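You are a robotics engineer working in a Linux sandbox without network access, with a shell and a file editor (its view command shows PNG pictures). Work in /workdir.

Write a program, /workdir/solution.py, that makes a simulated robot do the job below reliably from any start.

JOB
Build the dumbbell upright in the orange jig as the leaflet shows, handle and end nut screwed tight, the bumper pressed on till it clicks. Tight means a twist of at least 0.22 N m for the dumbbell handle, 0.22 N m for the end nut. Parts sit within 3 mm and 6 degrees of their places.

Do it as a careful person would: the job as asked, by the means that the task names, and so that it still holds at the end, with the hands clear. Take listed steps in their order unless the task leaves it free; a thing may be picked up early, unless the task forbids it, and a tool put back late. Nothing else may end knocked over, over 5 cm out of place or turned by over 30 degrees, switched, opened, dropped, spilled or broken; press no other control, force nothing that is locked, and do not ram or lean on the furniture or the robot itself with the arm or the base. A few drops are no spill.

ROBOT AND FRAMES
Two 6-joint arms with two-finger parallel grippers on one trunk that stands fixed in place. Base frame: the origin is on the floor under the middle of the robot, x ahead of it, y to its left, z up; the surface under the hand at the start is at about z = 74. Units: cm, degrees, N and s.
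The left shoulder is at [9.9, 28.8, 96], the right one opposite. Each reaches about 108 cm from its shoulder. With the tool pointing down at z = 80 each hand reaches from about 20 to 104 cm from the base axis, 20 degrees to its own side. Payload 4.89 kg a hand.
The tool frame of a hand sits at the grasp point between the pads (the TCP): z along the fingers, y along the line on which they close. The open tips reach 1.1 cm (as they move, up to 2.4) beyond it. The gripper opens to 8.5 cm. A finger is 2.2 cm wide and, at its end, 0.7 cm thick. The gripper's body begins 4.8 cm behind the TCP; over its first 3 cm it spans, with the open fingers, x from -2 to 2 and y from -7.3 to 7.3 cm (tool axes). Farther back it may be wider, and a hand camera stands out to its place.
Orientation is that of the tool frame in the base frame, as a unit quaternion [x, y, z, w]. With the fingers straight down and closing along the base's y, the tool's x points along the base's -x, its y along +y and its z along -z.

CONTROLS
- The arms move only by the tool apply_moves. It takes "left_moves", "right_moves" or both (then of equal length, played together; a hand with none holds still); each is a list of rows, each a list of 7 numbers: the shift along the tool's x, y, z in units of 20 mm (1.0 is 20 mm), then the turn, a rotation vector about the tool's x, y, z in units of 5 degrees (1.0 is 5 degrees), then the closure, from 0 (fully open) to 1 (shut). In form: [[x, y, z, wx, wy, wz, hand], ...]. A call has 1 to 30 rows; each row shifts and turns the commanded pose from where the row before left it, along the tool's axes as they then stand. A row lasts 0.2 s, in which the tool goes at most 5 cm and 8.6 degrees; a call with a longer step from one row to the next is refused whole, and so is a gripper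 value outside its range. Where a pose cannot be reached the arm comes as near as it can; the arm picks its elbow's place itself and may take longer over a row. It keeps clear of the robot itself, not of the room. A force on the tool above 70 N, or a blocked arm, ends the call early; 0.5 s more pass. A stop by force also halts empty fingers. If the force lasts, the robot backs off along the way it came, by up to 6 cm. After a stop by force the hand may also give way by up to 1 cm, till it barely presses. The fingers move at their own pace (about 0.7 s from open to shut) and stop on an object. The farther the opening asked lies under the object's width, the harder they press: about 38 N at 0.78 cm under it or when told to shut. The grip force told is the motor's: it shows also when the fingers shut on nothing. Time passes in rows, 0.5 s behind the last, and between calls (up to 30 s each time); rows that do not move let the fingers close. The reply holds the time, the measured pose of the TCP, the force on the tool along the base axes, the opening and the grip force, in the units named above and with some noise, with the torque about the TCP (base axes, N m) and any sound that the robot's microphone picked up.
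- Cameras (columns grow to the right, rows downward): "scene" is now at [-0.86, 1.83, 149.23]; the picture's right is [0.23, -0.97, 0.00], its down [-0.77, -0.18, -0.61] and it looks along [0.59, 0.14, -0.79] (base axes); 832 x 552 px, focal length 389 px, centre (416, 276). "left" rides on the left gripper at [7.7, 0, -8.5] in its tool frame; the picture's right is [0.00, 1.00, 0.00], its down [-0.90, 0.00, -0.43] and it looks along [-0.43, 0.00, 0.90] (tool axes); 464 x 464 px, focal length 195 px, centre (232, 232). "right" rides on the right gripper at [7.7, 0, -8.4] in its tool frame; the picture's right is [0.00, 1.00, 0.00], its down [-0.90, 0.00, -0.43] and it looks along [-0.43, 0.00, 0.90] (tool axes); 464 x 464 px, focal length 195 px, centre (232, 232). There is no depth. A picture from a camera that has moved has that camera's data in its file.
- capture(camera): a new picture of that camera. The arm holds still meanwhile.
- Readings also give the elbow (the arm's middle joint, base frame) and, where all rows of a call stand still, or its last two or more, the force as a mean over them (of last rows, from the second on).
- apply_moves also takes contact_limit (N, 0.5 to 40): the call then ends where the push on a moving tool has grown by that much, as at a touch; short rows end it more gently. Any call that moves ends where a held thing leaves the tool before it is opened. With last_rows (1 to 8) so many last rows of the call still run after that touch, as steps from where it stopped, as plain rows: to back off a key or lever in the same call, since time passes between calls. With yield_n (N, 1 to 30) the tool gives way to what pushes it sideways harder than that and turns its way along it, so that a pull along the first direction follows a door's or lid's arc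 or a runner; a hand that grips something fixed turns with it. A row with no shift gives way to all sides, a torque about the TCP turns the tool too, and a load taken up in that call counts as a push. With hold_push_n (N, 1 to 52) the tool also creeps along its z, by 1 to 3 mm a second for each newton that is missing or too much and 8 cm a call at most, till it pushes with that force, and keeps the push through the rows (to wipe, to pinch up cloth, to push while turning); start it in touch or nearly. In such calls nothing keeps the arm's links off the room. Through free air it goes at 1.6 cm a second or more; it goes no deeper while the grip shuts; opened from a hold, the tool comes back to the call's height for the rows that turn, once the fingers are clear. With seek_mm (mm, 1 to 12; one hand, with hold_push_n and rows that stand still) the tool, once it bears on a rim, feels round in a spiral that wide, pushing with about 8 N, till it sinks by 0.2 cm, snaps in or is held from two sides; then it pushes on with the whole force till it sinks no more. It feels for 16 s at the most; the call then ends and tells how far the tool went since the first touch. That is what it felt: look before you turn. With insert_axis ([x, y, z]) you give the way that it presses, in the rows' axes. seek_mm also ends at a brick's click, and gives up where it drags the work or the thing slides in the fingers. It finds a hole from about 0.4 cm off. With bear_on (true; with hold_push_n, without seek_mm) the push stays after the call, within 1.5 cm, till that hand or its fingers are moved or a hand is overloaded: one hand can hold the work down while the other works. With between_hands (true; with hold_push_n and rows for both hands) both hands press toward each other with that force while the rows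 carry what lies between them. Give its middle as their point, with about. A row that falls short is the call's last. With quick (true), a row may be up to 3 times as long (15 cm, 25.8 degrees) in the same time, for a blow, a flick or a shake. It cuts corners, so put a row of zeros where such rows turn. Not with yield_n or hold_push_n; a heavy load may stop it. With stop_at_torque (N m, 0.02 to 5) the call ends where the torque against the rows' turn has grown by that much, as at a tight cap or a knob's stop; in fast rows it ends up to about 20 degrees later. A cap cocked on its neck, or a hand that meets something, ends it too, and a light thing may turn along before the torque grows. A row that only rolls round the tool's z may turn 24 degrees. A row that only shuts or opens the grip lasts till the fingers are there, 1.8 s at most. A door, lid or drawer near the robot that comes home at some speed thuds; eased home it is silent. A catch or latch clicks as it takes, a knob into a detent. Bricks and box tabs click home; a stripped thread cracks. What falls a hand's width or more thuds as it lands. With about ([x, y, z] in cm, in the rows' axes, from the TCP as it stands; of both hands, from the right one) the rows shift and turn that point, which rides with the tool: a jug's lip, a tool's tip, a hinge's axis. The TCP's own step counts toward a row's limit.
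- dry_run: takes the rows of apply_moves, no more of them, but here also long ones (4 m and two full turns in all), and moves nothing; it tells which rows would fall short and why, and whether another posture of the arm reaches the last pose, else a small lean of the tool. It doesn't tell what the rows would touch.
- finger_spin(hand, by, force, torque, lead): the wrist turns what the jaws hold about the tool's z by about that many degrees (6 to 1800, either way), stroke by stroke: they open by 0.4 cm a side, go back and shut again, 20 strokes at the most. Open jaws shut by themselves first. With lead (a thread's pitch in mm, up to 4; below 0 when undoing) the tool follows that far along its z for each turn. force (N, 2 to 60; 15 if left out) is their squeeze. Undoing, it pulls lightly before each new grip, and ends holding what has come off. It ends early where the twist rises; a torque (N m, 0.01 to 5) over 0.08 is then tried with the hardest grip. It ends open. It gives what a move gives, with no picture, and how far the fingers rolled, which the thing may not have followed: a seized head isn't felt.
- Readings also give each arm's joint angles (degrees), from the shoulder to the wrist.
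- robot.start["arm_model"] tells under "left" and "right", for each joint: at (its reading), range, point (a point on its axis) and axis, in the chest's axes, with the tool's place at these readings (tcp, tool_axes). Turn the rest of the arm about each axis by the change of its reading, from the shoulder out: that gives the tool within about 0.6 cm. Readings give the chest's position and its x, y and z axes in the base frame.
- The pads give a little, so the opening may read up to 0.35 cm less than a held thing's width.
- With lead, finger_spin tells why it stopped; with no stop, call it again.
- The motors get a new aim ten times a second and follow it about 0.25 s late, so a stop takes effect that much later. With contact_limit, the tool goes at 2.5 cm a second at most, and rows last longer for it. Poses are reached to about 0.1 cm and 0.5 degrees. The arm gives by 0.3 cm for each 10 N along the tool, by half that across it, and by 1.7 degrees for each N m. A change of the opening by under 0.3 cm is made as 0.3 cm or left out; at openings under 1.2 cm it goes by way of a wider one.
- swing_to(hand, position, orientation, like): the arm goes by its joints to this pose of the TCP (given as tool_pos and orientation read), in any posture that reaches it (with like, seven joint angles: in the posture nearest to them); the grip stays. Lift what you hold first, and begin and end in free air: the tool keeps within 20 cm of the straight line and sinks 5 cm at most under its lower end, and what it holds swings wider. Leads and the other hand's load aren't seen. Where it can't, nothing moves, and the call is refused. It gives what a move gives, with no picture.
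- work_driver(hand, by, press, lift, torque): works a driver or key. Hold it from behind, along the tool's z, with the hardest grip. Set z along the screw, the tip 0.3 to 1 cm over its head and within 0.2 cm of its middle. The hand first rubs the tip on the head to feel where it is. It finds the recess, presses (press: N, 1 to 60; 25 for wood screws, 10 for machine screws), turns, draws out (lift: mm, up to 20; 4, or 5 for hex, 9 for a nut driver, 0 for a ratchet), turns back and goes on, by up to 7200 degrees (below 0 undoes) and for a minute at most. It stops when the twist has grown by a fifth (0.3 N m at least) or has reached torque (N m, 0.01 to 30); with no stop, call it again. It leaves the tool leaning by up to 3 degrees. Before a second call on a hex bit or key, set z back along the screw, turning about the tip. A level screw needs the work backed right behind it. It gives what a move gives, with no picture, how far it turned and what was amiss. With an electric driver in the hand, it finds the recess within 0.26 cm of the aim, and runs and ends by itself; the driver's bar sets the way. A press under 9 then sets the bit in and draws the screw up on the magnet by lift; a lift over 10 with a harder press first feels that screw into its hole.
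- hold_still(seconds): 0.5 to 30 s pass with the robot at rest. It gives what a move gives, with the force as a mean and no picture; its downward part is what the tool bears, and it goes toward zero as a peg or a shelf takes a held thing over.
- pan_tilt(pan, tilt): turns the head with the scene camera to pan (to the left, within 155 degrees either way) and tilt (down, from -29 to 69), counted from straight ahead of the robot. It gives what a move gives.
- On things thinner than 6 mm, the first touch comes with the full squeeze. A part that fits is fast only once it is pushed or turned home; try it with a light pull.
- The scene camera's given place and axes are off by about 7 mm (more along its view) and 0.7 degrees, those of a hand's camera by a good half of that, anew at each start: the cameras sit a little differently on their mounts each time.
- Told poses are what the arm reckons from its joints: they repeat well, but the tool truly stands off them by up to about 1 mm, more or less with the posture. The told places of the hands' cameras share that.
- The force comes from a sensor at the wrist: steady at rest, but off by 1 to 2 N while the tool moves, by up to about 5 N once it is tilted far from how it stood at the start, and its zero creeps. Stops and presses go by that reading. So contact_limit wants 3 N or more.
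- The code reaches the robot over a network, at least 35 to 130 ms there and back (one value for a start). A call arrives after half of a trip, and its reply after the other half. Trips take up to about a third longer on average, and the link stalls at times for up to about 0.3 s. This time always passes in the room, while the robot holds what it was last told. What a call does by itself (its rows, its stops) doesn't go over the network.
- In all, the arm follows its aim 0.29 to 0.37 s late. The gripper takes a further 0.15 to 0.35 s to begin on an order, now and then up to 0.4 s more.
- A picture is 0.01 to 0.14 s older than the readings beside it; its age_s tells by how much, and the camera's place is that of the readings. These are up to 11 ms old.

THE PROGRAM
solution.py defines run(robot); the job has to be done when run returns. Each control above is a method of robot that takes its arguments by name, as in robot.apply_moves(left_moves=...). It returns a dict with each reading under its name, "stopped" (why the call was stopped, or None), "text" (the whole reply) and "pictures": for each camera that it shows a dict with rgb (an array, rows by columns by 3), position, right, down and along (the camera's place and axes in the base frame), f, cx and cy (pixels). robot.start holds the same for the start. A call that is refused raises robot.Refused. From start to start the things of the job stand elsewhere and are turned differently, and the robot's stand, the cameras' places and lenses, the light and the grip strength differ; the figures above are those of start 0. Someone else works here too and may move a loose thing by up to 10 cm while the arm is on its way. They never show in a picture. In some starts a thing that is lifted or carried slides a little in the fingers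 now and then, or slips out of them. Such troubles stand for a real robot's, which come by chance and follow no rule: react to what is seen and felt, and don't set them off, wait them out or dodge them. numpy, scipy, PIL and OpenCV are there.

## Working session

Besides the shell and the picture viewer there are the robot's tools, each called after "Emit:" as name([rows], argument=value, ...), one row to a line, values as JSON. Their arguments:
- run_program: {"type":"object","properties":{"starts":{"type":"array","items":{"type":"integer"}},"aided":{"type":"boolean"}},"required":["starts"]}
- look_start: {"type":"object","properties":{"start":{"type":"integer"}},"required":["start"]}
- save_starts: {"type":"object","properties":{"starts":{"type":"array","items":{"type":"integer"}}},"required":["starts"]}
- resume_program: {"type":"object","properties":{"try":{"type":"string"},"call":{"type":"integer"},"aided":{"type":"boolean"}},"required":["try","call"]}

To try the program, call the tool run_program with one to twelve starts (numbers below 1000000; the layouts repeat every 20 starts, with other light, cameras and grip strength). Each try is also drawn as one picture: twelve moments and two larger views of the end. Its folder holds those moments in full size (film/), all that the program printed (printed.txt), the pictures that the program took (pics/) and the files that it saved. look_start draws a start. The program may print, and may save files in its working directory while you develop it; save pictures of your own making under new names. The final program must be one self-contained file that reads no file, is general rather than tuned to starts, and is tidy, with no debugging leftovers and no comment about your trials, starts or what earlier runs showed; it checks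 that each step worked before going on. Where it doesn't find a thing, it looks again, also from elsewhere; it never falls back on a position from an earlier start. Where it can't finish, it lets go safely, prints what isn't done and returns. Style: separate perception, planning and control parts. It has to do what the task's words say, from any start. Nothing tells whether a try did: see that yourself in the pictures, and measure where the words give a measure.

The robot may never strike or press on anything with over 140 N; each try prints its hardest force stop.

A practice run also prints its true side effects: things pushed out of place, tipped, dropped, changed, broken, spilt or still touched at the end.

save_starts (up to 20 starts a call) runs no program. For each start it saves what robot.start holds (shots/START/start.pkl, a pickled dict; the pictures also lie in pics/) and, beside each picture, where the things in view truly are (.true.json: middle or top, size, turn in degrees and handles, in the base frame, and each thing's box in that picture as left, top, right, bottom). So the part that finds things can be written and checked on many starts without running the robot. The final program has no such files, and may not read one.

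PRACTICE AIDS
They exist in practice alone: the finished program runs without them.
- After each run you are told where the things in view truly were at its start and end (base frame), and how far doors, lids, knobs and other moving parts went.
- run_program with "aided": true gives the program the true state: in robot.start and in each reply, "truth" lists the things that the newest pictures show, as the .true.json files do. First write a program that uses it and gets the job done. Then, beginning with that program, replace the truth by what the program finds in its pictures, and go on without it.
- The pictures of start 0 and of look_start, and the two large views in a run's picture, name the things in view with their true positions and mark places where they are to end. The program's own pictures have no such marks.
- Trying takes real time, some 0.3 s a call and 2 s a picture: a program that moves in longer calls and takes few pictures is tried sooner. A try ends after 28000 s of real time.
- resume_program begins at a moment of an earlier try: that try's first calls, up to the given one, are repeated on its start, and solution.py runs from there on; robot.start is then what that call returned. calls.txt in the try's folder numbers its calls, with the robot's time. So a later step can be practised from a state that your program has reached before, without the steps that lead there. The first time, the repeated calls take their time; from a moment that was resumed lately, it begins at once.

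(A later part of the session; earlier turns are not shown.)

View /workdir/pics/m1.png

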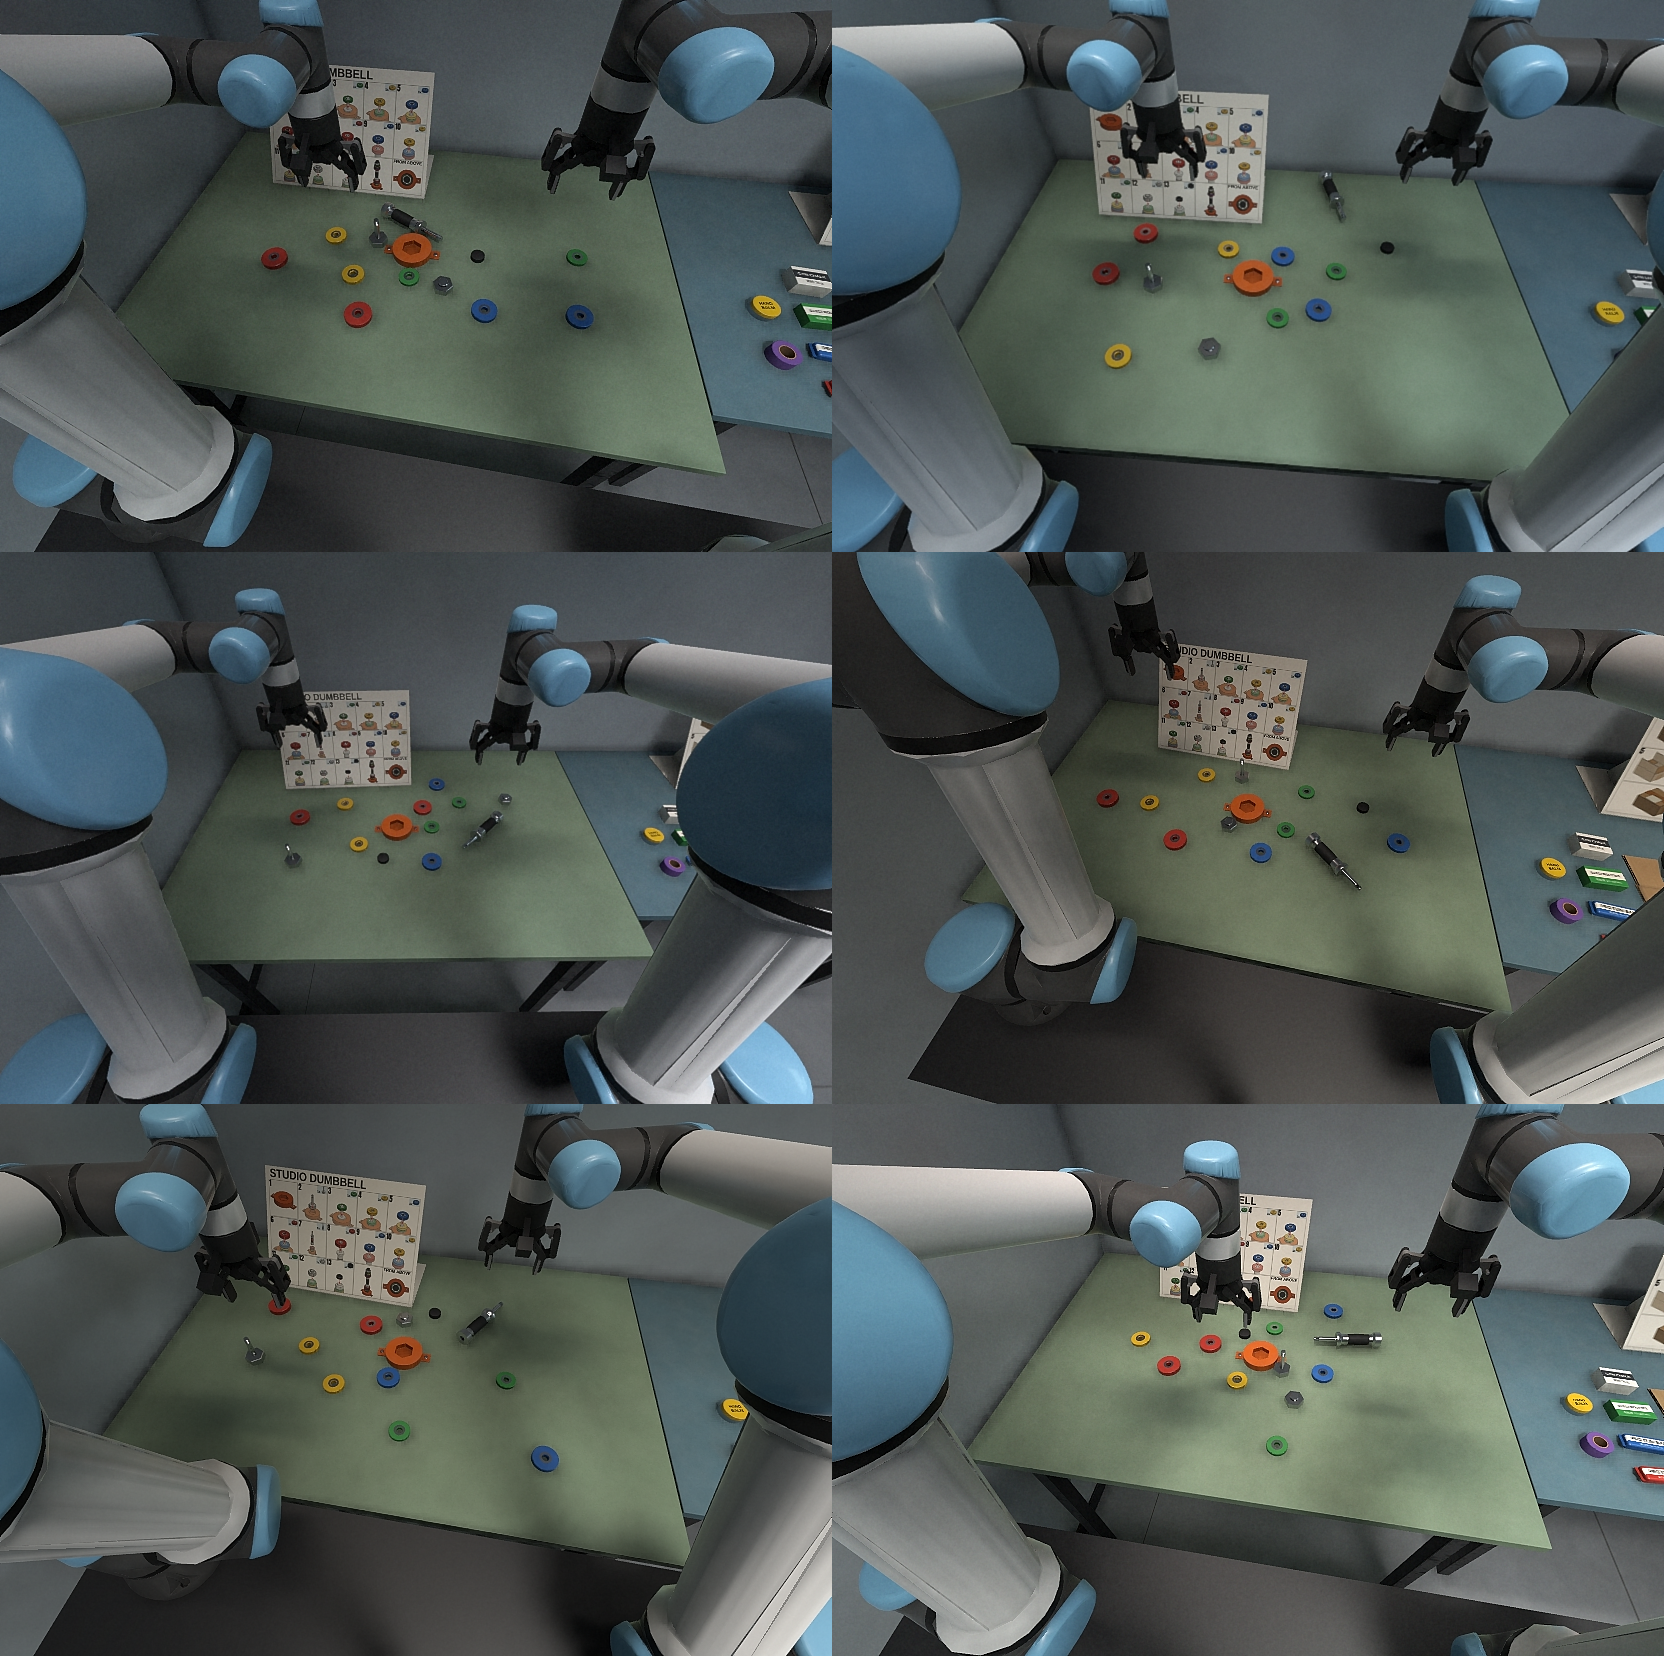

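```bash
mkdir -p /workdir/dev; cd /workdir; cat > dev/base.py <<'EOF'
import numpy as np, cv2, pickle
from scipy.spatial.transform import Rotation as Rot
DOWN=np.diag([-1.,1,-1])
def Rz(a): return Rot.from_euler('z',a,degrees=True).as_matrix()
def Ry(a): return Rot.from_euler('y',a,degrees=True).as_matrix()
def Rx(a): return Rot.from_euler('x',a,degrees=True).as_matrix()
class A:
    def __init__(s,robot,h):
        s.r=robot; s.h=h; s.g=0.; s.up(robot.start)
    def up(s,o):
        s.o=o; s.p=np.array(o[s.h+'_tool_pos'],float); s.R=Rot.from_quat(o[s.h+'_orientation']).as_matrix()
        s.f=np.array(o[s.h+'_force']); s.t=np.array(o[s.h+'_ft_torque']); s.w=o[s.h+'_opening']; return o
    def rows(s,p,R,step=4.,rs=8.):
        p=np.array(p,float); d=p-s.p; rv=Rot.from_matrix(s.R.T@R).as_rotvec()
        n=int(max(1,np.ceil(np.linalg.norm(d)/step),np.ceil(np.degrees(np.linalg.norm(rv))/rs)))
        out=[];C=s.R
        for i in range(n):
            out.append([*(C.T@d/n/2),*(np.degrees(rv)/n/5),s.g]); C=C@Rot.from_rotvec(rv/n).as_matrix()
        return [[float(v) for v in r] for r in out]
    def do(s,rows,**k):
        return s.up(s.r.apply_moves(**{s.h+'_moves':rows},**k))
    def go(s,p,R=None,step=4.,rs=8.,**k):
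        R=s.R if R is None else R
        rows=s.rows(p,R,step,rs)
        for i in range(0,len(rows),30):
            o=s.do(rows[i:i+30],**k)
            if o['stopped']: print('STOP',o['stopped']); break
        print(s.h,'go',np.round(p,2),'err',np.round(s.p-p,2),'rot',round(np.degrees(Rot.from_matrix(s.R.T@R).magnitude()),2),'f',s.f,'t',s.t,'w',s.w,'q',o[s.h+'_joint angles'],'clock',o['clock'])
        return o
    def grip(s,g):
        s.g=g; o=s.do([[0,0,0,0,0,0,g]]); print('grip',g,s.w,o[s.h+'_finger_force'],s.f); return o
    def pic(s,name=None):
        o=s.r.capture(camera=s.h); P=o['pictures'][s.h]
        if name: pickle.dump(o,open(name+'.pkl','wb'))
        return o
def thing(o,name):
    T=o['truth']
    if isinstance(T,dict): T=T.get('things',T)
    return [t for t in T if t['name']==name]
EOF
cat dev/base.py > solution.py; cat >> solution.py <<'EOF'
def run(robot):
    print(robot.start['truth'])
    L=A(robot,'left');R=A(robot,'right')
    o=L.go([55,46,98],Ry(-40)@DOWN); print(o['text']); print(list(o), list(o['pictures']))
    for p in ([70,46,98],[74,56,99],[74,46,99],[74,36,99],[72,36,90],[72,46,90],[72,56,90]):
        L.go(p); o=L.pic()
    print(o['text'])
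    L.go([55,46,98],DOWN)
    L.go([62,31.7,92]);L.pic()
    L.go([62,31.7,85]);L.pic()
    L.go([66,19,85]);L.pic()
    L.go([66,19,80]);L.pic()
    L.go([76,19.2,80]);L.pic()
    L.go([53,21.1,80]);L.pic()
    L.go([48,9.1,79]);L.pic()
    L.go([50,40,100])
    R.go([48,-13,86]);R.pic()
    R.go([48,-13,81],Rz(-34)@DOWN);R.pic()
    R.go([48,-13,81],Rz(56)@DOWN);R.pic()
    R.go([50,-20,100],DOWN)
EOF
```

```text
(no output)
```

Emit:
run_program(starts=[0], aided=true)

```text
start 0: the program ran to its end; ended at 38 s after 38 calls; force stops 0; side effects: none; picture: runs/003_start0/film.png
truly, at the start (base frame, cm): studded head middle [62.7, 31.7, 77.8], turned 178.0 degrees; green weight disc middle [91.4, -11.0, 74.5], turned 171.0 degrees; yellow weight disc middle [70.6, 38.7, 74.5], turned 90.0 degrees; blue weight disc middle [44.5, 18.1, 74.6], turned 34.0 degrees; red weight disc middle [45.3, 28.1, 74.7], turned -100.0 degrees; red weight disc middle [53.3, 40.7, 74.7], turned 162.0 degrees; blue weight disc middle [75.7, 9.4, 74.6], turned -131.0 degrees; yellow weight disc middle [54.8, 21.1, 74.5], turned 140.0 degrees; green weight disc middle [74.6, -18.5, 74.5], turned -112.0 degrees; dumbbell handle middle [48.0, -13.0, 75.9], turned -124.0 degrees; end nut middle [77.8, 19.2, 75.2], turned 140.0 degrees; end bumper middle [48.9, 9.1, 74.6], turned 69.0 degrees; leaflet middle [88.4, 46.3, 87.3], turned -95.0 degrees
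truly, at the end (base frame, cm): studded head middle [62.7, 31.7, 77.8], turned 178.0 degrees; green weight disc middle [91.4, -11.0, 74.5], turned 171.0 degrees; yellow weight disc middle [70.6, 38.7, 74.5], turned 90.0 degrees; blue weight disc middle [44.5, 18.1, 74.6], turned 34.0 degrees; red weight disc middle [45.3, 28.1, 74.7], turned -100.0 degrees; red weight disc middle [53.3, 40.7, 74.7], turned 162.0 degrees; blue weight disc middle [75.7, 9.4, 74.6], turned -131.0 degrees; yellow weight disc middle [54.8, 21.1, 74.5], turned 140.0 degrees; green weight disc middle [74.6, -18.5, 74.5], turned -112.0 degrees; dumbbell handle middle [48.0, -13.0, 75.9], turned -124.0 degrees; end nut middle [77.8, 19.2, 75.2], turned 140.0 degrees; end bumper middle [48.9, 9.1, 74.6], turned 69.0 degrees; leaflet middle [88.4, 46.3, 87.3], turned -95.0 degrees; sports tape roll middle [52.8, -57.0, 75.2], turned 90.0 degrees
rot 0.19 f [-0.1  2.5  0. ] t [-0.16  0.06 -0.21] w 8.52 q [-8.6, 26.1, 0.0, 118.7, 184.5, 84.4, -6.6] clock 8.4
left go [72 46 90] err [ 0.02  0.03 -0.01] rot 0.22 f [ 0.1  1.5 -0.7] t [-0.05  0.   -0.13] w 8.52 q [-20.0, 25.5, 0.0, 119.2, 182.9, 77.1, -15.6] clock 9.8
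left go [72 56 90] err [-0.02 -0.01  0.06] rot 0.11 f [-0.1  1.7 -0.7] t [-0.07 -0.02 -0.15] w 8.52 q [-30.4, 26.4, 0.0, 116.6, 178.8, 70.8, -24.3] clock 11.1
taken
left go [55 46 98] err [-0.02 -0.08 -0.02] rot 0.49 f [ 0.3 -0.3 -0.2] t [ 0.05  0.04 -0.02] w 8.52 q [-20.3, 2.0, 0.0, 112.6, 115.1, 90.3, -20.3] clock 13.1
left go [62.  31.7 92. ] err [ 0.05  0.06 -0.03] rot 0.32 f [0.1 0.  0.1] t [0.   0.02 0.  ] w 8.52 q [-3.2, 16.4, 0.0, 105.3, 121.8, 90.1, -3.2] clock 15.6
left go [62.  31.7 85. ] err [-0.03 -0.04 -0.03] rot 0.11 f [-0.1  0.1  0.2] t [-0.01 -0.01 -0.02] w 8.52 q [-3.1, 22.3, 0.0, 109.6, 132.0, 90.2, -3.1] clock 17.6
left go [66 19 85] err [0.11 0.08 0.06] rot 0.11 f [0.2 0.1 0. ] t [-0.01  0.03 -0.01] w 8.52 q [8.9, 30.4, 0.0, 96.3, 126.7, 90.1, 8.9] clock 20.0
left go [66 19 80] err [-0.04 -0.06  0.04] rot 0.11 f [-0.1  0.2  0.1] t [-0.02 -0.01  0.  ] w 8.52 q [9.1, 34.7, 0.0, 98.4, 133.0, 90.2, 9.1] clock 21.9
left go [76.  19.2 80. ] err [ 0.04  0.05 -0.09] rot 0.23 f [0.1 0.5 0.1] t [-0.08  0.02 -0.01] w 8.52 q [7.6, 44.9, 0.0, 79.1, 123.9, 90.1, 7.6] clock 23.3
left go [53.  21.1 80. ] err [-0.02 -0.08 -0.03] rot 0.47 f [ 0.4 -0.2 -0.2] t [ 0.06  0.05 -0.01] w 8.52 q [9.1, 22.0, 0.0, 120.9, 143.2, 90.2, 9.1] clock 25.2
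left go [48.   9.1 79. ] err [-0.03 -0.11 -0.02] rot 0.32 f [-0.1  0.5 -0.4] t [-0.06  0.01 -0.02] w 8.52 q [23.8, 25.2, 0.0, 117.7, 142.8, 90.3, 23.8] clock 26.7
left go [ 50  40 100] err [ 0.01  0.14 -0.12] rot 0.34 f [ 0.2 -0.6 -0.1] t [0.09 0.01 0.  ] w 8.52 q [-15.3, -6.3, 0.0, 117.5, 111.4, 90.0, -15.3] clock 29.4
right go [ 48 -13  86] err [ 0.02 -0.03 -0.03] rot 0.11 f [-0.2  0.3  0.3] t [-0.04 -0.02  0.  ] w 8.52 q [19.4, 14.7, 0.0, 118.8, 133.6, 90.0, 19.3] clock 31.2
right go [ 48 -13  81] err [-0.03  0.03  0.  ] rot 0.16 f [-0.1  0.2  0. ] t [-0.04 -0.01  0.02] w 8.52 q [19.5, 20.4, 0.0, 120.9, 141.1, 90.0, 53.5] clock 32.9
right go [ 48 -13  81] err [-0.03  0.05  0.02] rot 0.13 f [-0.7  0.   0.3] t [-0.01 -0.1   0.  ] w 8.52 q [19.5, 20.3, 0.0, 121.0, 141.4, 90.1, -36.5] clock 36.0
right go [ 50 -20 100] err [-0.05 -0.06  0.04] rot 0.16 f [-0.1  0.  -0.2] t [-0.01 -0.01 -0.01] w 8.52 q [10.6, 0.9, 0.0, 110.5, 111.5, 89.9, 10.7] clock 38.3
```

```bash
cd /workdir; ls runs/003_start0 runs/003_start0/pics | head -120 | tr '\n' ' '; head -c 4500 runs/003_start0/printed.txt | tail -c 2500; cat runs/003_start0/calls.txt | head -8
```

```text
runs/003_start0: calls.txt film film.png pics printed.txt solution.py  runs/003_start0/pics: 000_left.json 000_left.png 000_right.json 000_right.png 000_scene.json 000_scene.png 003_left.json 003_left.png 005_left.json 005_left.png 008_left.json 008_left.png 010_left.json 010_left.png 012_left.json 012_left.png 014_left.json 014_left.png 017_left.json 017_left.png 020_left.json 020_left.png 023_left.json 023_left.png 025_left.json 025_left.png 027_left.json 027_left.png 030_left.json 030_left.png 032_left.json 032_left.png 034_left.json 034_left.png 038_right.json 038_right.png 040_right.json 040_right.png 043_right.json 043_right.png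  [0.001, 0.94, -0.002, 0.341]
left_force: [-0.2, 2.0, -0.7]
left_ft_torque: [-0.12, -0.03, -0.17]
left_opening: 8.52
left_finger_force: 0.1
left_joint angles: [-30.5, -7.1, 0.0, 141.4, 170.0, 70.8, -24.3]
left_elbow: [1.81, 38.7, 138.18]
right_tool_pos: [55.36, -8.83, 105.25]
right_orientation: [0.0, 1.0, 0.0, 0.001]
right_force: [0.3, 0.3, 0.2]
right_ft_torque: [-0.04, 0.04, 0.0]
right_opening: 8.52
right_finger_force: 0.1
right_joint angles: [20.9, 13.0, 0.0, 88.7, 101.8, 90.0, 20.9]
right_elbow: [14.68, -37.9, 137.39]
left joints allow a turn about the tool's z of: [150.0, -200.0]
chest position: [0.01, -0.0, 95.98]
chest axes: [[1.0, 0.0, 0.0], [0.0, 1.0, 0.0001], [0.0, -0.0001, 1.0]]
head pan, tilt: [13.2, 52.5]
['stopped', 'text', 'clock', 'left_tool_pos', 'left_orientation', 'left_force', 'left_ft_torque', 'left_opening', 'left_finger_force', 'left_joint angles', 'left_elbow', 'right_tool_pos', 'right_orientation', 'right_force', 'right_ft_torque', 'right_opening', 'right_finger_force', 'right_joint angles', 'right_elbow', "left joints allow a turn about the tool's z of", 'chest position', 'chest axes', 'head pan, tilt', 'truth', 'pictures'] []
left go [70 46 98] err [ 0.09  0.   -0.03] rot 0.19 f [-0.4  1.8 -0.1] t [-0.11  0.01 -0.15] w 8.52 q [-20.8, 14.1, 0.0, 118.9, 170.8, 76.6, -16.3] clock 3.1
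left go [74 56 99] err [-0.09  0.05  0.08] rot 0.04 f [-0.1  1.9 -0.4] t [-0.1   0.   -0.17] w 8.52 q [-29.5, 19.0, 0.0, 109.5, 164.3, 71.3, -23.5] clock 4.5
left go [74 46 99] err [ 0.08 -0.01 -0.02] rot 0.28 f [ 0.3  3.  -0.2] t [-0.22  0.07 -0.26] w 8.52 q [-19.1, 17.8, 0.0, 112.0, 168.2, 77.7, -14.9] clock 5.8
left go [74 36 99] err [-0.05 -0.06 -0.03] rot 0.16 f [ 0.   2.6 -0.3] t [-0.18  0.04 -0.23] w 8.52 q [-8.1, 18.3, 0.0, 111.8, 169.8, 84.8, -6.2] clock 7.1
left go [72 36 90] err [0.   0.05 0.02] rot 0.19 f [-0.1  2.5  0. ] t [-0.16  0.06 -0.21] w 8.52 q [-8.6, 26.1, 0.0, 118.7, 184.5, 84.4, -6.6] clock 8.4
left go [72 46 90] err [ 0.02  0.03 -0.01] rot 0.22 f [ 0.1  1.5 -0.7] t [-0.05  0.   -0.13] w 8.52 q [-20.0, 25.5, 0.0, 119.2, 182.9, 77.1, -15.6] clock 9.8
left go [72 56 90] err [-0.02 -0.01  0.06] rot 0.11 f [-0.1  1.7 -0.7] t [-0.07 -0.02 -0.15] w 8.52 q [-30.4, 26.4, 0.0, 116.6, 178.8, 70.8, -24.3] clock 11.1
taken
left go [55 46 98] err [-0.02 -0.08 -0.02] rot 0.49 f [ 0.3 -0.3 -0.2] t [ 0.05  0.04 -0.02] w 8.52 q [-20.3, 2.0, 0.0, 112.6, 115.1, 90.3, -20.3] clock 13.1
left go [62.  31.7 92. ] err [ 0.05  0.06 -0.03] rot 0.32 f [0.1 01 1.7 s apply_moves
2 3.1 s apply_moves
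3 3.2 s capture
4 4.5 s apply_moves
5 4.5 s capture
6 5.8 s apply_moves
7 5.8 s capture
8 7.1 s apply_moves
```

```bash
cd /workdir; cat > dev/mont.py <<'EOF'
import sys
from PIL import Image, ImageDraw
# usage: mont.py out cols scale [crop l,t,r,b | -] rot files...
out,cols,sc,crop,rot=sys.argv[1],int(sys.argv[2]),float(sys.argv[3]),sys.argv[4],int(sys.argv[5]); fs=sys.argv[6:]
ims=[]
for f in fs:
    im=Image.open(f).convert('RGB')
    if crop!='-': im=im.crop(tuple(map(int,crop.split(','))))
    im=im.resize((int(im.width*sc),int(im.height*sc)),Image.LANCZOS).rotate(rot)
    ImageDraw.Draw(im).text((3,3),'/'.join(f.split('/')[-3::2]),fill=(255,255,0)); ims.append(im)
w=max(i.width for i in ims);h=max(i.height for i in ims)
W=Image.new('RGB',(w*cols,h*((len(ims)+cols-1)//cols)))
for k,im in enumerate(ims): W.paste(im,((k%cols)*w,(k//cols)*h))
W.save(out)
EOF
P=runs/003_start0/pics; python dev/mont.py pics/m1.png 3 1.4 0,0,464,380 180 $P/0{05,08,10,17,14,12}_left.png
```

```text
(no output)
```

View /workdir/pics/m1.png

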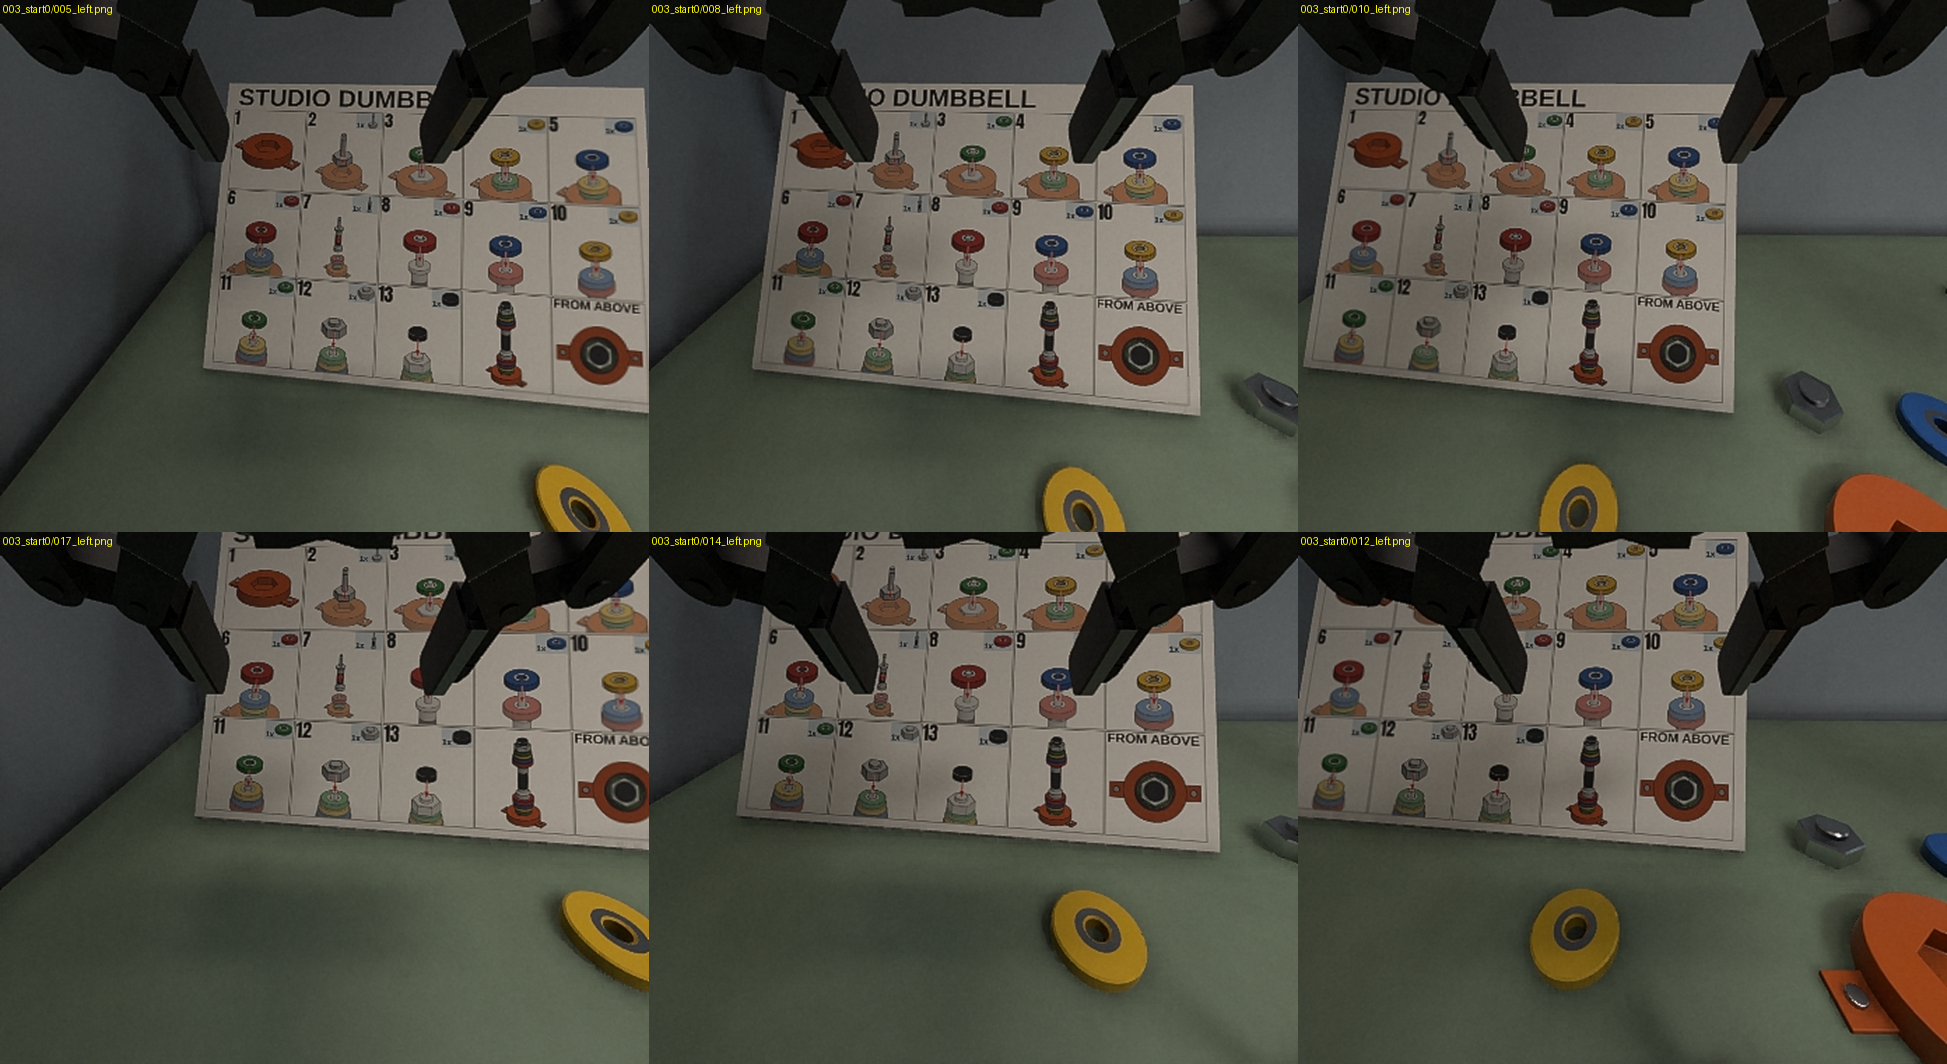

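```bash
cd /workdir; P=runs/003_start0/pics; python dev/mont.py pics/m1.png 3 1.35 0,0,464,380 0 $P/0{23,27,30,32,34}_left.png $P/0{38,40,43}_right.png $P/025_left.png
```

```text
(no output)
```

View /workdir/pics/m1.png

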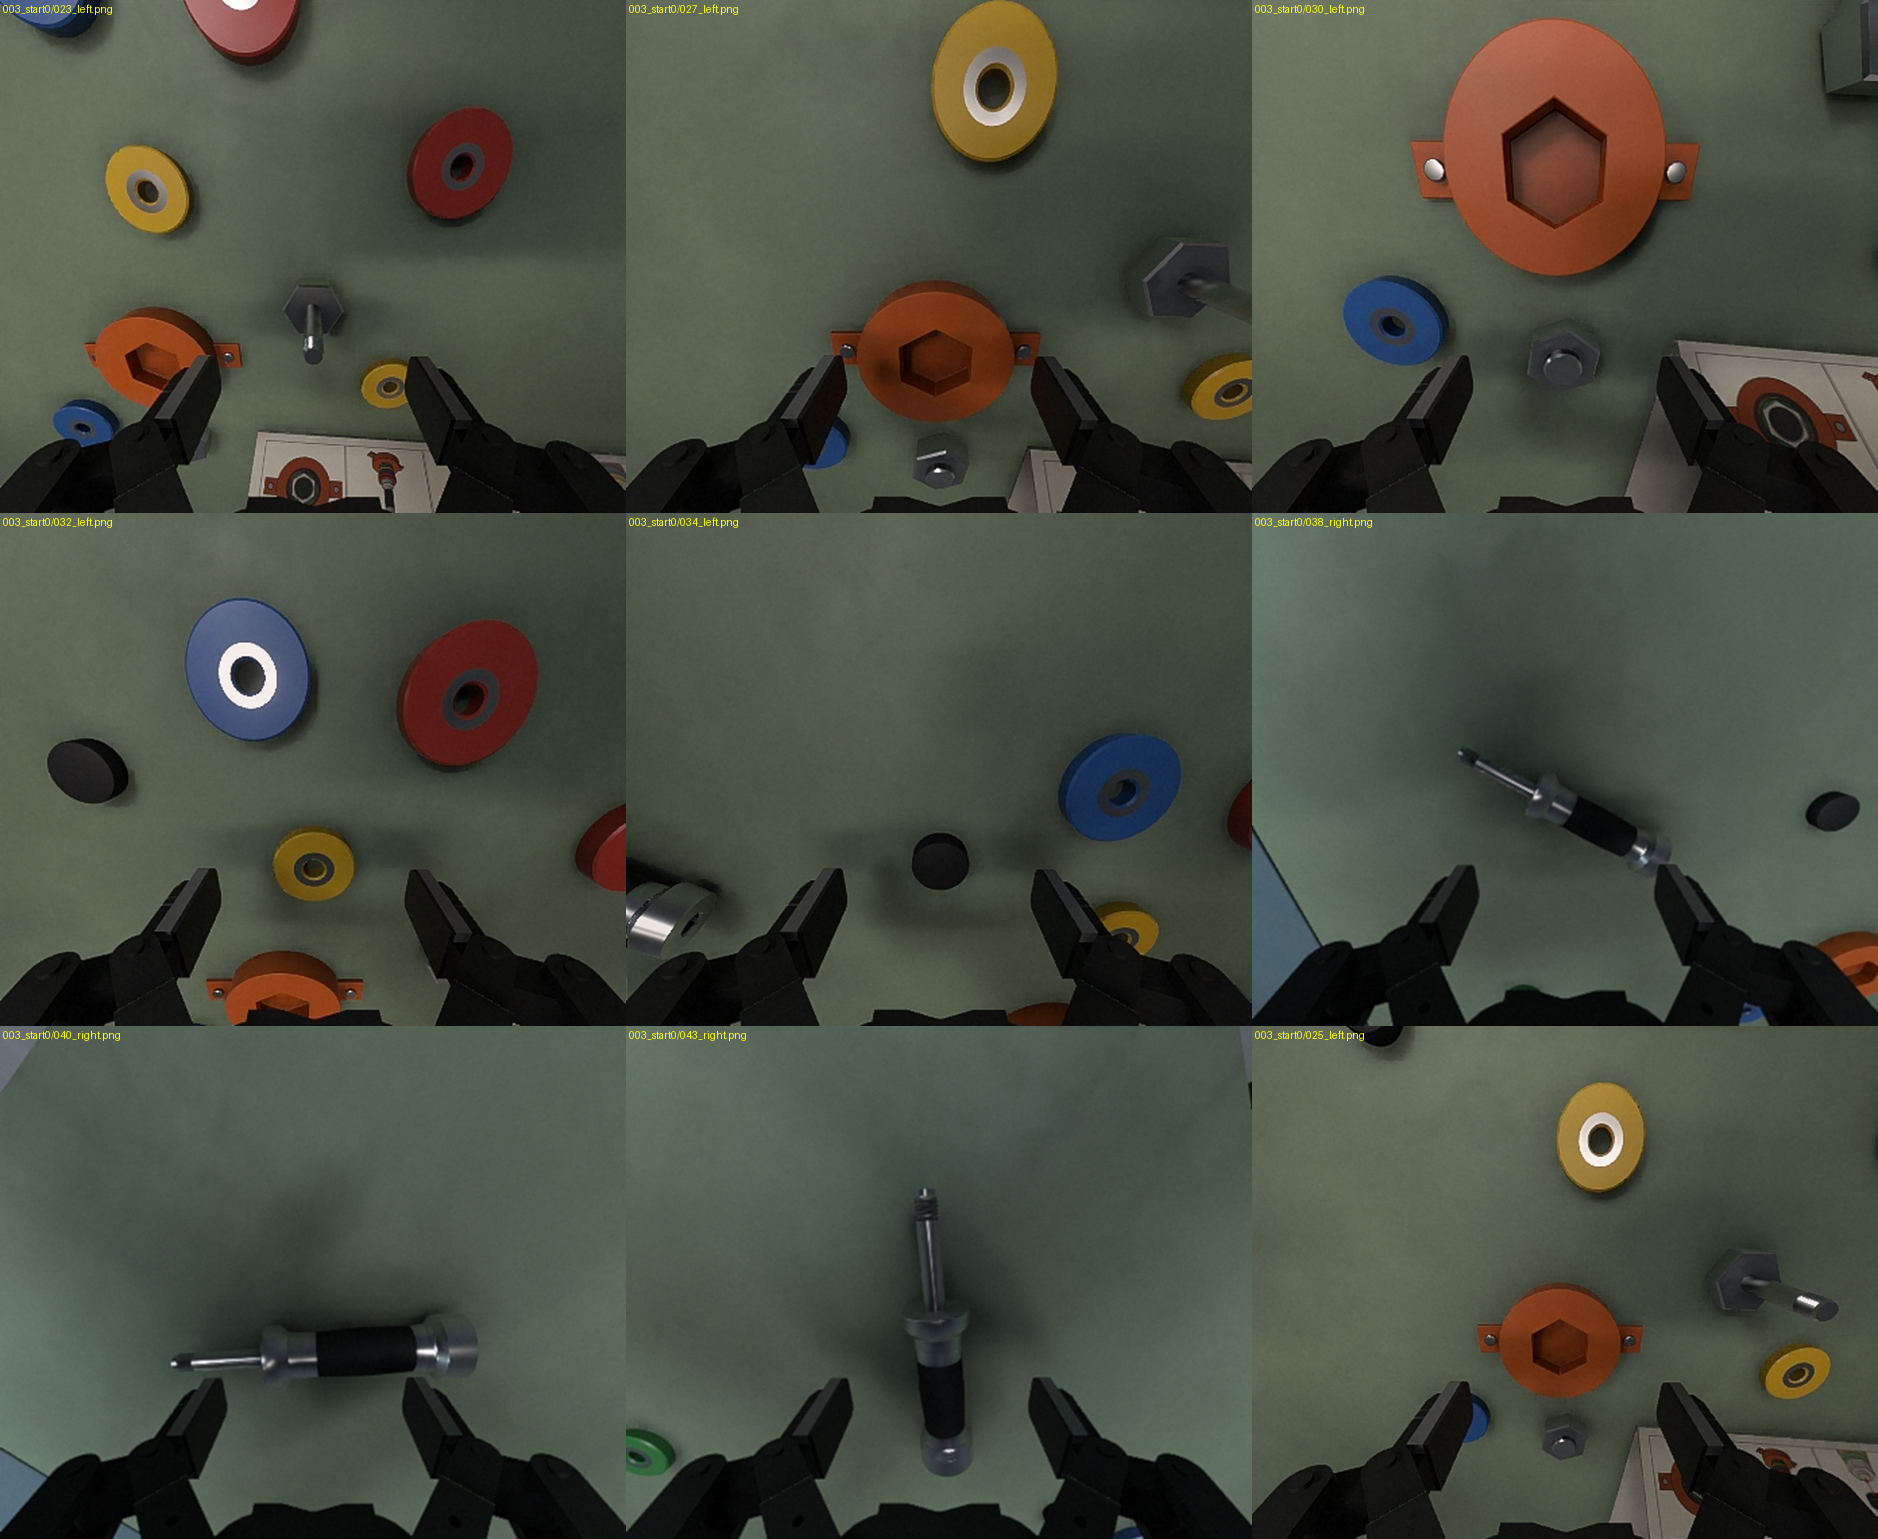

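```bash
cd /workdir; cat dev/base.py > solution.py; cat >> solution.py <<'EOF'
def run(robot):
    L=A(robot,'left');R=A(robot,'right')
    def view(a,tgt,yaw,z,back,name):
        Rr=Rz(yaw)@DOWN
        p=np.array([tgt[0],tgt[1],z])-Rr[:,0]*back
        a.go(p,Rr); a.do([[0,0,0,0,0,0,a.g]]*2); a.pic(name)
    R.go([45,-45,105])
    J=[66.5,19.3]
    L.go([60,25,95])
    for k,(yaw,z,b) in enumerate([(0,85,3),(0,92,0),(0,83,7),(70,85,3),(130,85,3),(-70,85,3),(-130,85,3)]):
        view(L,J,yaw,z,b,f'jl{k}')
    L.go([60,25,92],DOWN)
    for k,(yaw,z,b) in enumerate([(0,85,0),(0,85,6),(-60,85,-2)]):
        view(L,[62.7,31.7],yaw,z,b,f'hl{k}')
    L.go([60,25,92],DOWN)
    L.go([45,50,105]);
    robot.capture(camera='scene')
    R.go([55,0,95])
    for k,(yaw,z,b) in enumerate([(0,85,3),(0,92,0),(0,83,7),(70,85,3),(-70,85,3)]):
        view(R,J,yaw,z,b,f'jr{k}')
    R.go([55,0,95],DOWN)
    for k,(yaw,z,b) in enumerate([(-34,81,7.7),(-34,81,3),(56,81,7.7),(56,81,18)]):
        view(R,[48,-13],yaw,z,b,f'dr{k}')
    R.go([50,-20,100],DOWN)
EOF
```

```text
(no output)
```

Emit:
run_program(starts=[0], aided=true)

```text
start 0: the program ran to its end; ended at 80 s after 66 calls; force stops 0; side effects: none; picture: runs/004_start0/film.png
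truly, at the start (base frame, cm): studded head middle [62.7, 31.7, 77.8], turned 178.0 degrees; green weight disc middle [91.4, -11.0, 74.5], turned 171.0 degrees; yellow weight disc middle [70.6, 38.7, 74.5], turned 90.0 degrees; blue weight disc middle [44.5, 18.1, 74.6], turned 34.0 degrees; red weight disc middle [45.3, 28.1, 74.7], turned -100.0 degrees; red weight disc middle [53.3, 40.7, 74.7], turned 162.0 degrees; blue weight disc middle [75.7, 9.4, 74.6], turned -131.0 degrees; yellow weight disc middle [54.8, 21.1, 74.5], turned 140.0 degrees; green weight disc middle [74.6, -18.5, 74.5], turned -112.0 degrees; dumbbell handle middle [48.0, -13.0, 75.9], turned -124.0 degrees; end nut middle [77.8, 19.2, 75.2], turned 140.0 degrees; end bumper middle [48.9, 9.1, 74.6], turned 69.0 degrees; leaflet middle [88.4, 46.3, 87.3], turned -95.0 degrees
truly, at the end (base frame, cm): studded head middle [62.7, 31.7, 77.8], turned 178.0 degrees; green weight disc middle [91.4, -11.0, 74.5], turned 171.0 degrees; yellow weight disc middle [70.6, 38.7, 74.5], turned 90.0 degrees; blue weight disc middle [44.5, 18.1, 74.6], turned 34.0 degrees; red weight disc middle [45.3, 28.1, 74.7], turned -100.0 degrees; red weight disc middle [53.3, 40.7, 74.7], turned 162.0 degrees; blue weight disc middle [75.7, 9.4, 74.6], turned -131.0 degrees; yellow weight disc middle [54.8, 21.1, 74.5], turned 140.0 degrees; green weight disc middle [74.6, -18.5, 74.5], turned -112.0 degrees; dumbbell handle middle [48.0, -13.0, 75.9], turned -124.0 degrees; end nut middle [77.8, 19.2, 75.2], turned 140.0 degrees; end bumper middle [48.9, 9.1, 74.6], turned 69.0 degrees; sports tape roll middle [52.8, -57.0, 75.2], turned 90.0 degrees
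-0.01] w 8.52 q [-2.9, 29.6, 0.0, 97.6, 127.0, 89.9, -2.9] clock 31.9
left go [61.7  33.43 85.  ] err [ 0.01 -0.02  0.  ] rot 0.49 f [0. 0. 0.] t [ 0.02  0.   -0.02] w 8.52 q [-4.8, 21.7, 0.0, 110.3, 132.0, 90.4, -64.8] clock 35.3
left go [60 25 92] err [-0.04  0.01  0.04] rot 0.16 f [0.  0.5 0.3] t [-0.05  0.01 -0.01] w 8.52 q [3.7, 15.9, 0.0, 105.9, 121.9, 89.9, 3.8] clock 38.8
left go [ 45  50 105] err [0.02 0.   0.  ] rot 0.38 f [-0.1  0.2 -0.1] t [-0.01 -0.02 -0.02] w 8.52 q [-31.4, -15.0, 0.0, 116.6, 101.7, 89.7, -31.4] clock 41.0
right go [55  0 95] err [-0.11 -0.06  0.02] rot 0.16 f [-0.1  0.  -0.3] t [ 0.   -0.01 -0.01] w 8.52 q [28.6, 23.7, 0.0, 89.9, 113.7, 90.0, 28.6] clock 45.0
right go [69.5 19.3 85. ] err [0.04 0.08 0.  ] rot 0.0 f [ 0.2  0.  -0.2] t [-0.03  0.01  0.01] w 8.52 q [35.3, 64.7, 0.0, 32.5, 97.3, 90.0, 35.3] clock 47.9
right go [66.5 19.3 92. ] err [ 0.03  0.07 -0.05] rot 0.11 f [ 0.6  0.  -0.8] t [-0.01  0.09 -0.02] w 8.52 q [36.5, 57.8, 0.0, 35.8, 93.7, 90.1, 36.5] clock 50.0
right go [73.5 19.3 83. ] err [-0.02 -0.05  0.05] rot 0.0 f [ 0.  -0.1  0.1] t [ 0.   -0.02  0.01] w 8.52 q [33.8, 74.5, 0.0, 15.7, 90.1, 90.0, 33.7] clock 52.4
right go [67.53 22.12 85.  ] err [ 0.   -0.03  0.01] rot 0.12 f [-0.3 -0.4 -0.1] t [ 0.05 -0.04 -0.01] w 8.52 q [37.5, 66.0, 0.0, 30.0, 96.1, 90.0, -32.6] clock 56.0
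right go [67.53 16.48 85.  ] err [ 0.04  0.03 -0.04] rot 0.05 f [0.  0.1 0.3] t [-0.03  0.    0.  ] w 8.52 q [34.5, 57.6, 0.0, 46.7, 104.3, 90.0, 104.5] clock 61.3
right go [55  0 95] err [-0.04 -0.05  0.02] rot 0.28 f [ 0.4  0.4 -0.2] t [-0.05  0.07  0.  ] w 8.52 q [28.5, 23.8, 0.0, 89.7, 113.4, 89.9, 28.5] clock 65.1
right go [ 54.38 -17.31  81.  ] err [-0.01  0.02  0.09] rot 0.14 f [-0.2  0.   0.2] t [-0.01 -0.02  0.01] w 8.52 q [12.8, 23.6, 0.0, 115.5, 139.1, 90.0, 46.9] clock 66.9
right go [ 50.49 -14.68  81.  ] err [ 0.01  0.06 -0.01] rot 0.23 f [ 0.1 -0.4  0.3] t [0.07 0.02 0.  ] w 8.52 q [16.7, 21.6, 0.0, 119.1, 140.7, 89.8, 50.7] clock 69.1
right go [52.31 -6.62 81.  ] err [-0.03  0.01 -0.02] rot 0.42 f [ 0.4 -0.6  0. ] t [ 0.08  0.05 -0.02] w 8.52 q [24.2, 27.6, 0.0, 109.1, 137.1, 90.2, -31.8] clock 73.3
right go [58.07  1.92 81.  ] err [ 0.02 -0.05 -0.04] rot 0.51 f [ 0.  -0.2 -0.1] t [ 0.02  0.   -0.01] w 8.52 q [28.7, 37.9, 0.0, 90.4, 128.0, 89.7, -27.7] clock 76.5
right go [ 50 -20 100] err [-0.11  0.08 -0.02] rot 0.26 f [ 0.4  0.1 -0.6] t [-0.02  0.06  0.  ] w 8.52 q [11.0, 1.0, 0.0, 110.4, 111.4, 90.1, 11.2] clock 79.9
```

```bash
cd /workdir; ls runs/004_start0; cat > dev/geo.py <<'EOF'
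import numpy as np, cv2, pickle, json
from scipy.spatial.transform import Rotation as Rot
from scipy.optimize import least_squares
from scipy.ndimage import map_coordinates, gaussian_filter
class Cam:
    def __init__(s,P,d=None):
        s.P=P; s.rgb=np.asarray(P['rgb']); s.C0=np.array(P['position'],float)
        U,_,V=np.linalg.svd(np.array([P['right'],P['down'],P['along']],float)); s.R0=U@V
        s.f=P['f']; s.c=np.array([P['cx'],P['cy']]); s.set(np.zeros(6) if d is None else d)
    def set(s,d):
        s.C=s.C0+s.R0.T@d[:3]; s.R=Rot.from_rotvec(np.radians(d[3:6])).as_matrix()@s.R0
        s.k=d[6] if len(d)>6 else 0; s.fs=1+(d[7] if len(d)>7 else 0); return s
    def proj(s,X):
        q=(np.asarray(X,float)-s.C)@s.R.T; u=q[...,:2]/q[...,2:]
        u=u*(1+s.k*(u**2).sum(-1,keepdims=True))
        return u*s.f*s.fs+s.c-0.5
    def ray(s,uv):
        u=(np.asarray(uv,float)+.5-s.c)/s.f/s.fs
        return np.concatenate([u,np.ones(u.shape[:-1]+(1,))],-1)@s.R
    def plane(s,uv,z):
        r=s.ray(uv); return s.C+r*((z-s.C[2])/r[...,2:])
def ortho(cam,c,z,half,res=0.02,yaw=0):
    n=int(2*half[0]/res);m=int(2*half[1]/res)
    a,b=np.meshgrid((np.arange(n)-n/2+.5)*res,-(np.arange(m)-m/2+.5)*res)
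    ca,sa=np.cos(np.radians(yaw)),np.sin(np.radians(yaw))
    X=np.stack([c[0]+a*ca-b*sa,c[1]+a*sa+b*ca,np.full_like(a,z)],-1)
    uv=cam.proj(X).astype(np.float32)
    return cv2.remap(cam.rgb,uv[...,0],uv[...,1],cv2.INTER_CUBIC)
def load(f,h=None):
    o=pickle.load(open(f,'rb')); P=list(o['pictures'].values())[0]; return Cam(P)
def save(f,ims,cols):
    h=max(i.shape[0] for i in ims);w=max(i.shape[1] for i in ims)
    W=np.zeros((h*((len(ims)+cols-1)//cols),w*cols,3),np.uint8)
    for k,i in enumerate(ims): W[k//cols*h:k//cols*h+i.shape[0],k%cols*w:k%cols*w+i.shape[1]]=i
    cv2.imwrite(f,W[...,::-1])
def grid(im,res,step=1.):
    im=im.copy();h,w=im.shape[:2]
    for k in range(-20,21):
        x=int(round(w/2+k*step/res));y=int(round(h/2+k*step/res))
        c=(255,255,0) if k==0 else (0,255,255)
        if 0<=x<w: im[::6,x]=c
        if 0<=y<h: im[y,::6]=c
    return im
EOF
cat > dev/t1.py <<'EOF'
from geo import *
ims=[]
for n in ['jl0','jl2','jl3','jl6','jr0','jr3']:
    c=load(f'../runs/004_start0/{n}.pkl'); ims.append(grid(ortho(c,[66.5,19.3],76,(6,6),0.03),.03))
save('../pics/m1.png',ims,3)
EOF
cd dev; python t1.py
```

```text
calls.txt
dr0.pkl
dr1.pkl
dr2.pkl
dr3.pkl
film
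film.png
hl0.pkl
hl1.pkl
hl2.pkl
jl0.pkl
jl1.pkl
jl2.pkl
jl3.pkl
jl4.pkl
jl5.pkl
jl6.pkl
jr0.pkl
jr1.pkl
jr2.pkl
jr3.pkl
jr4.pkl
pics
printed.txt
solution.py
```

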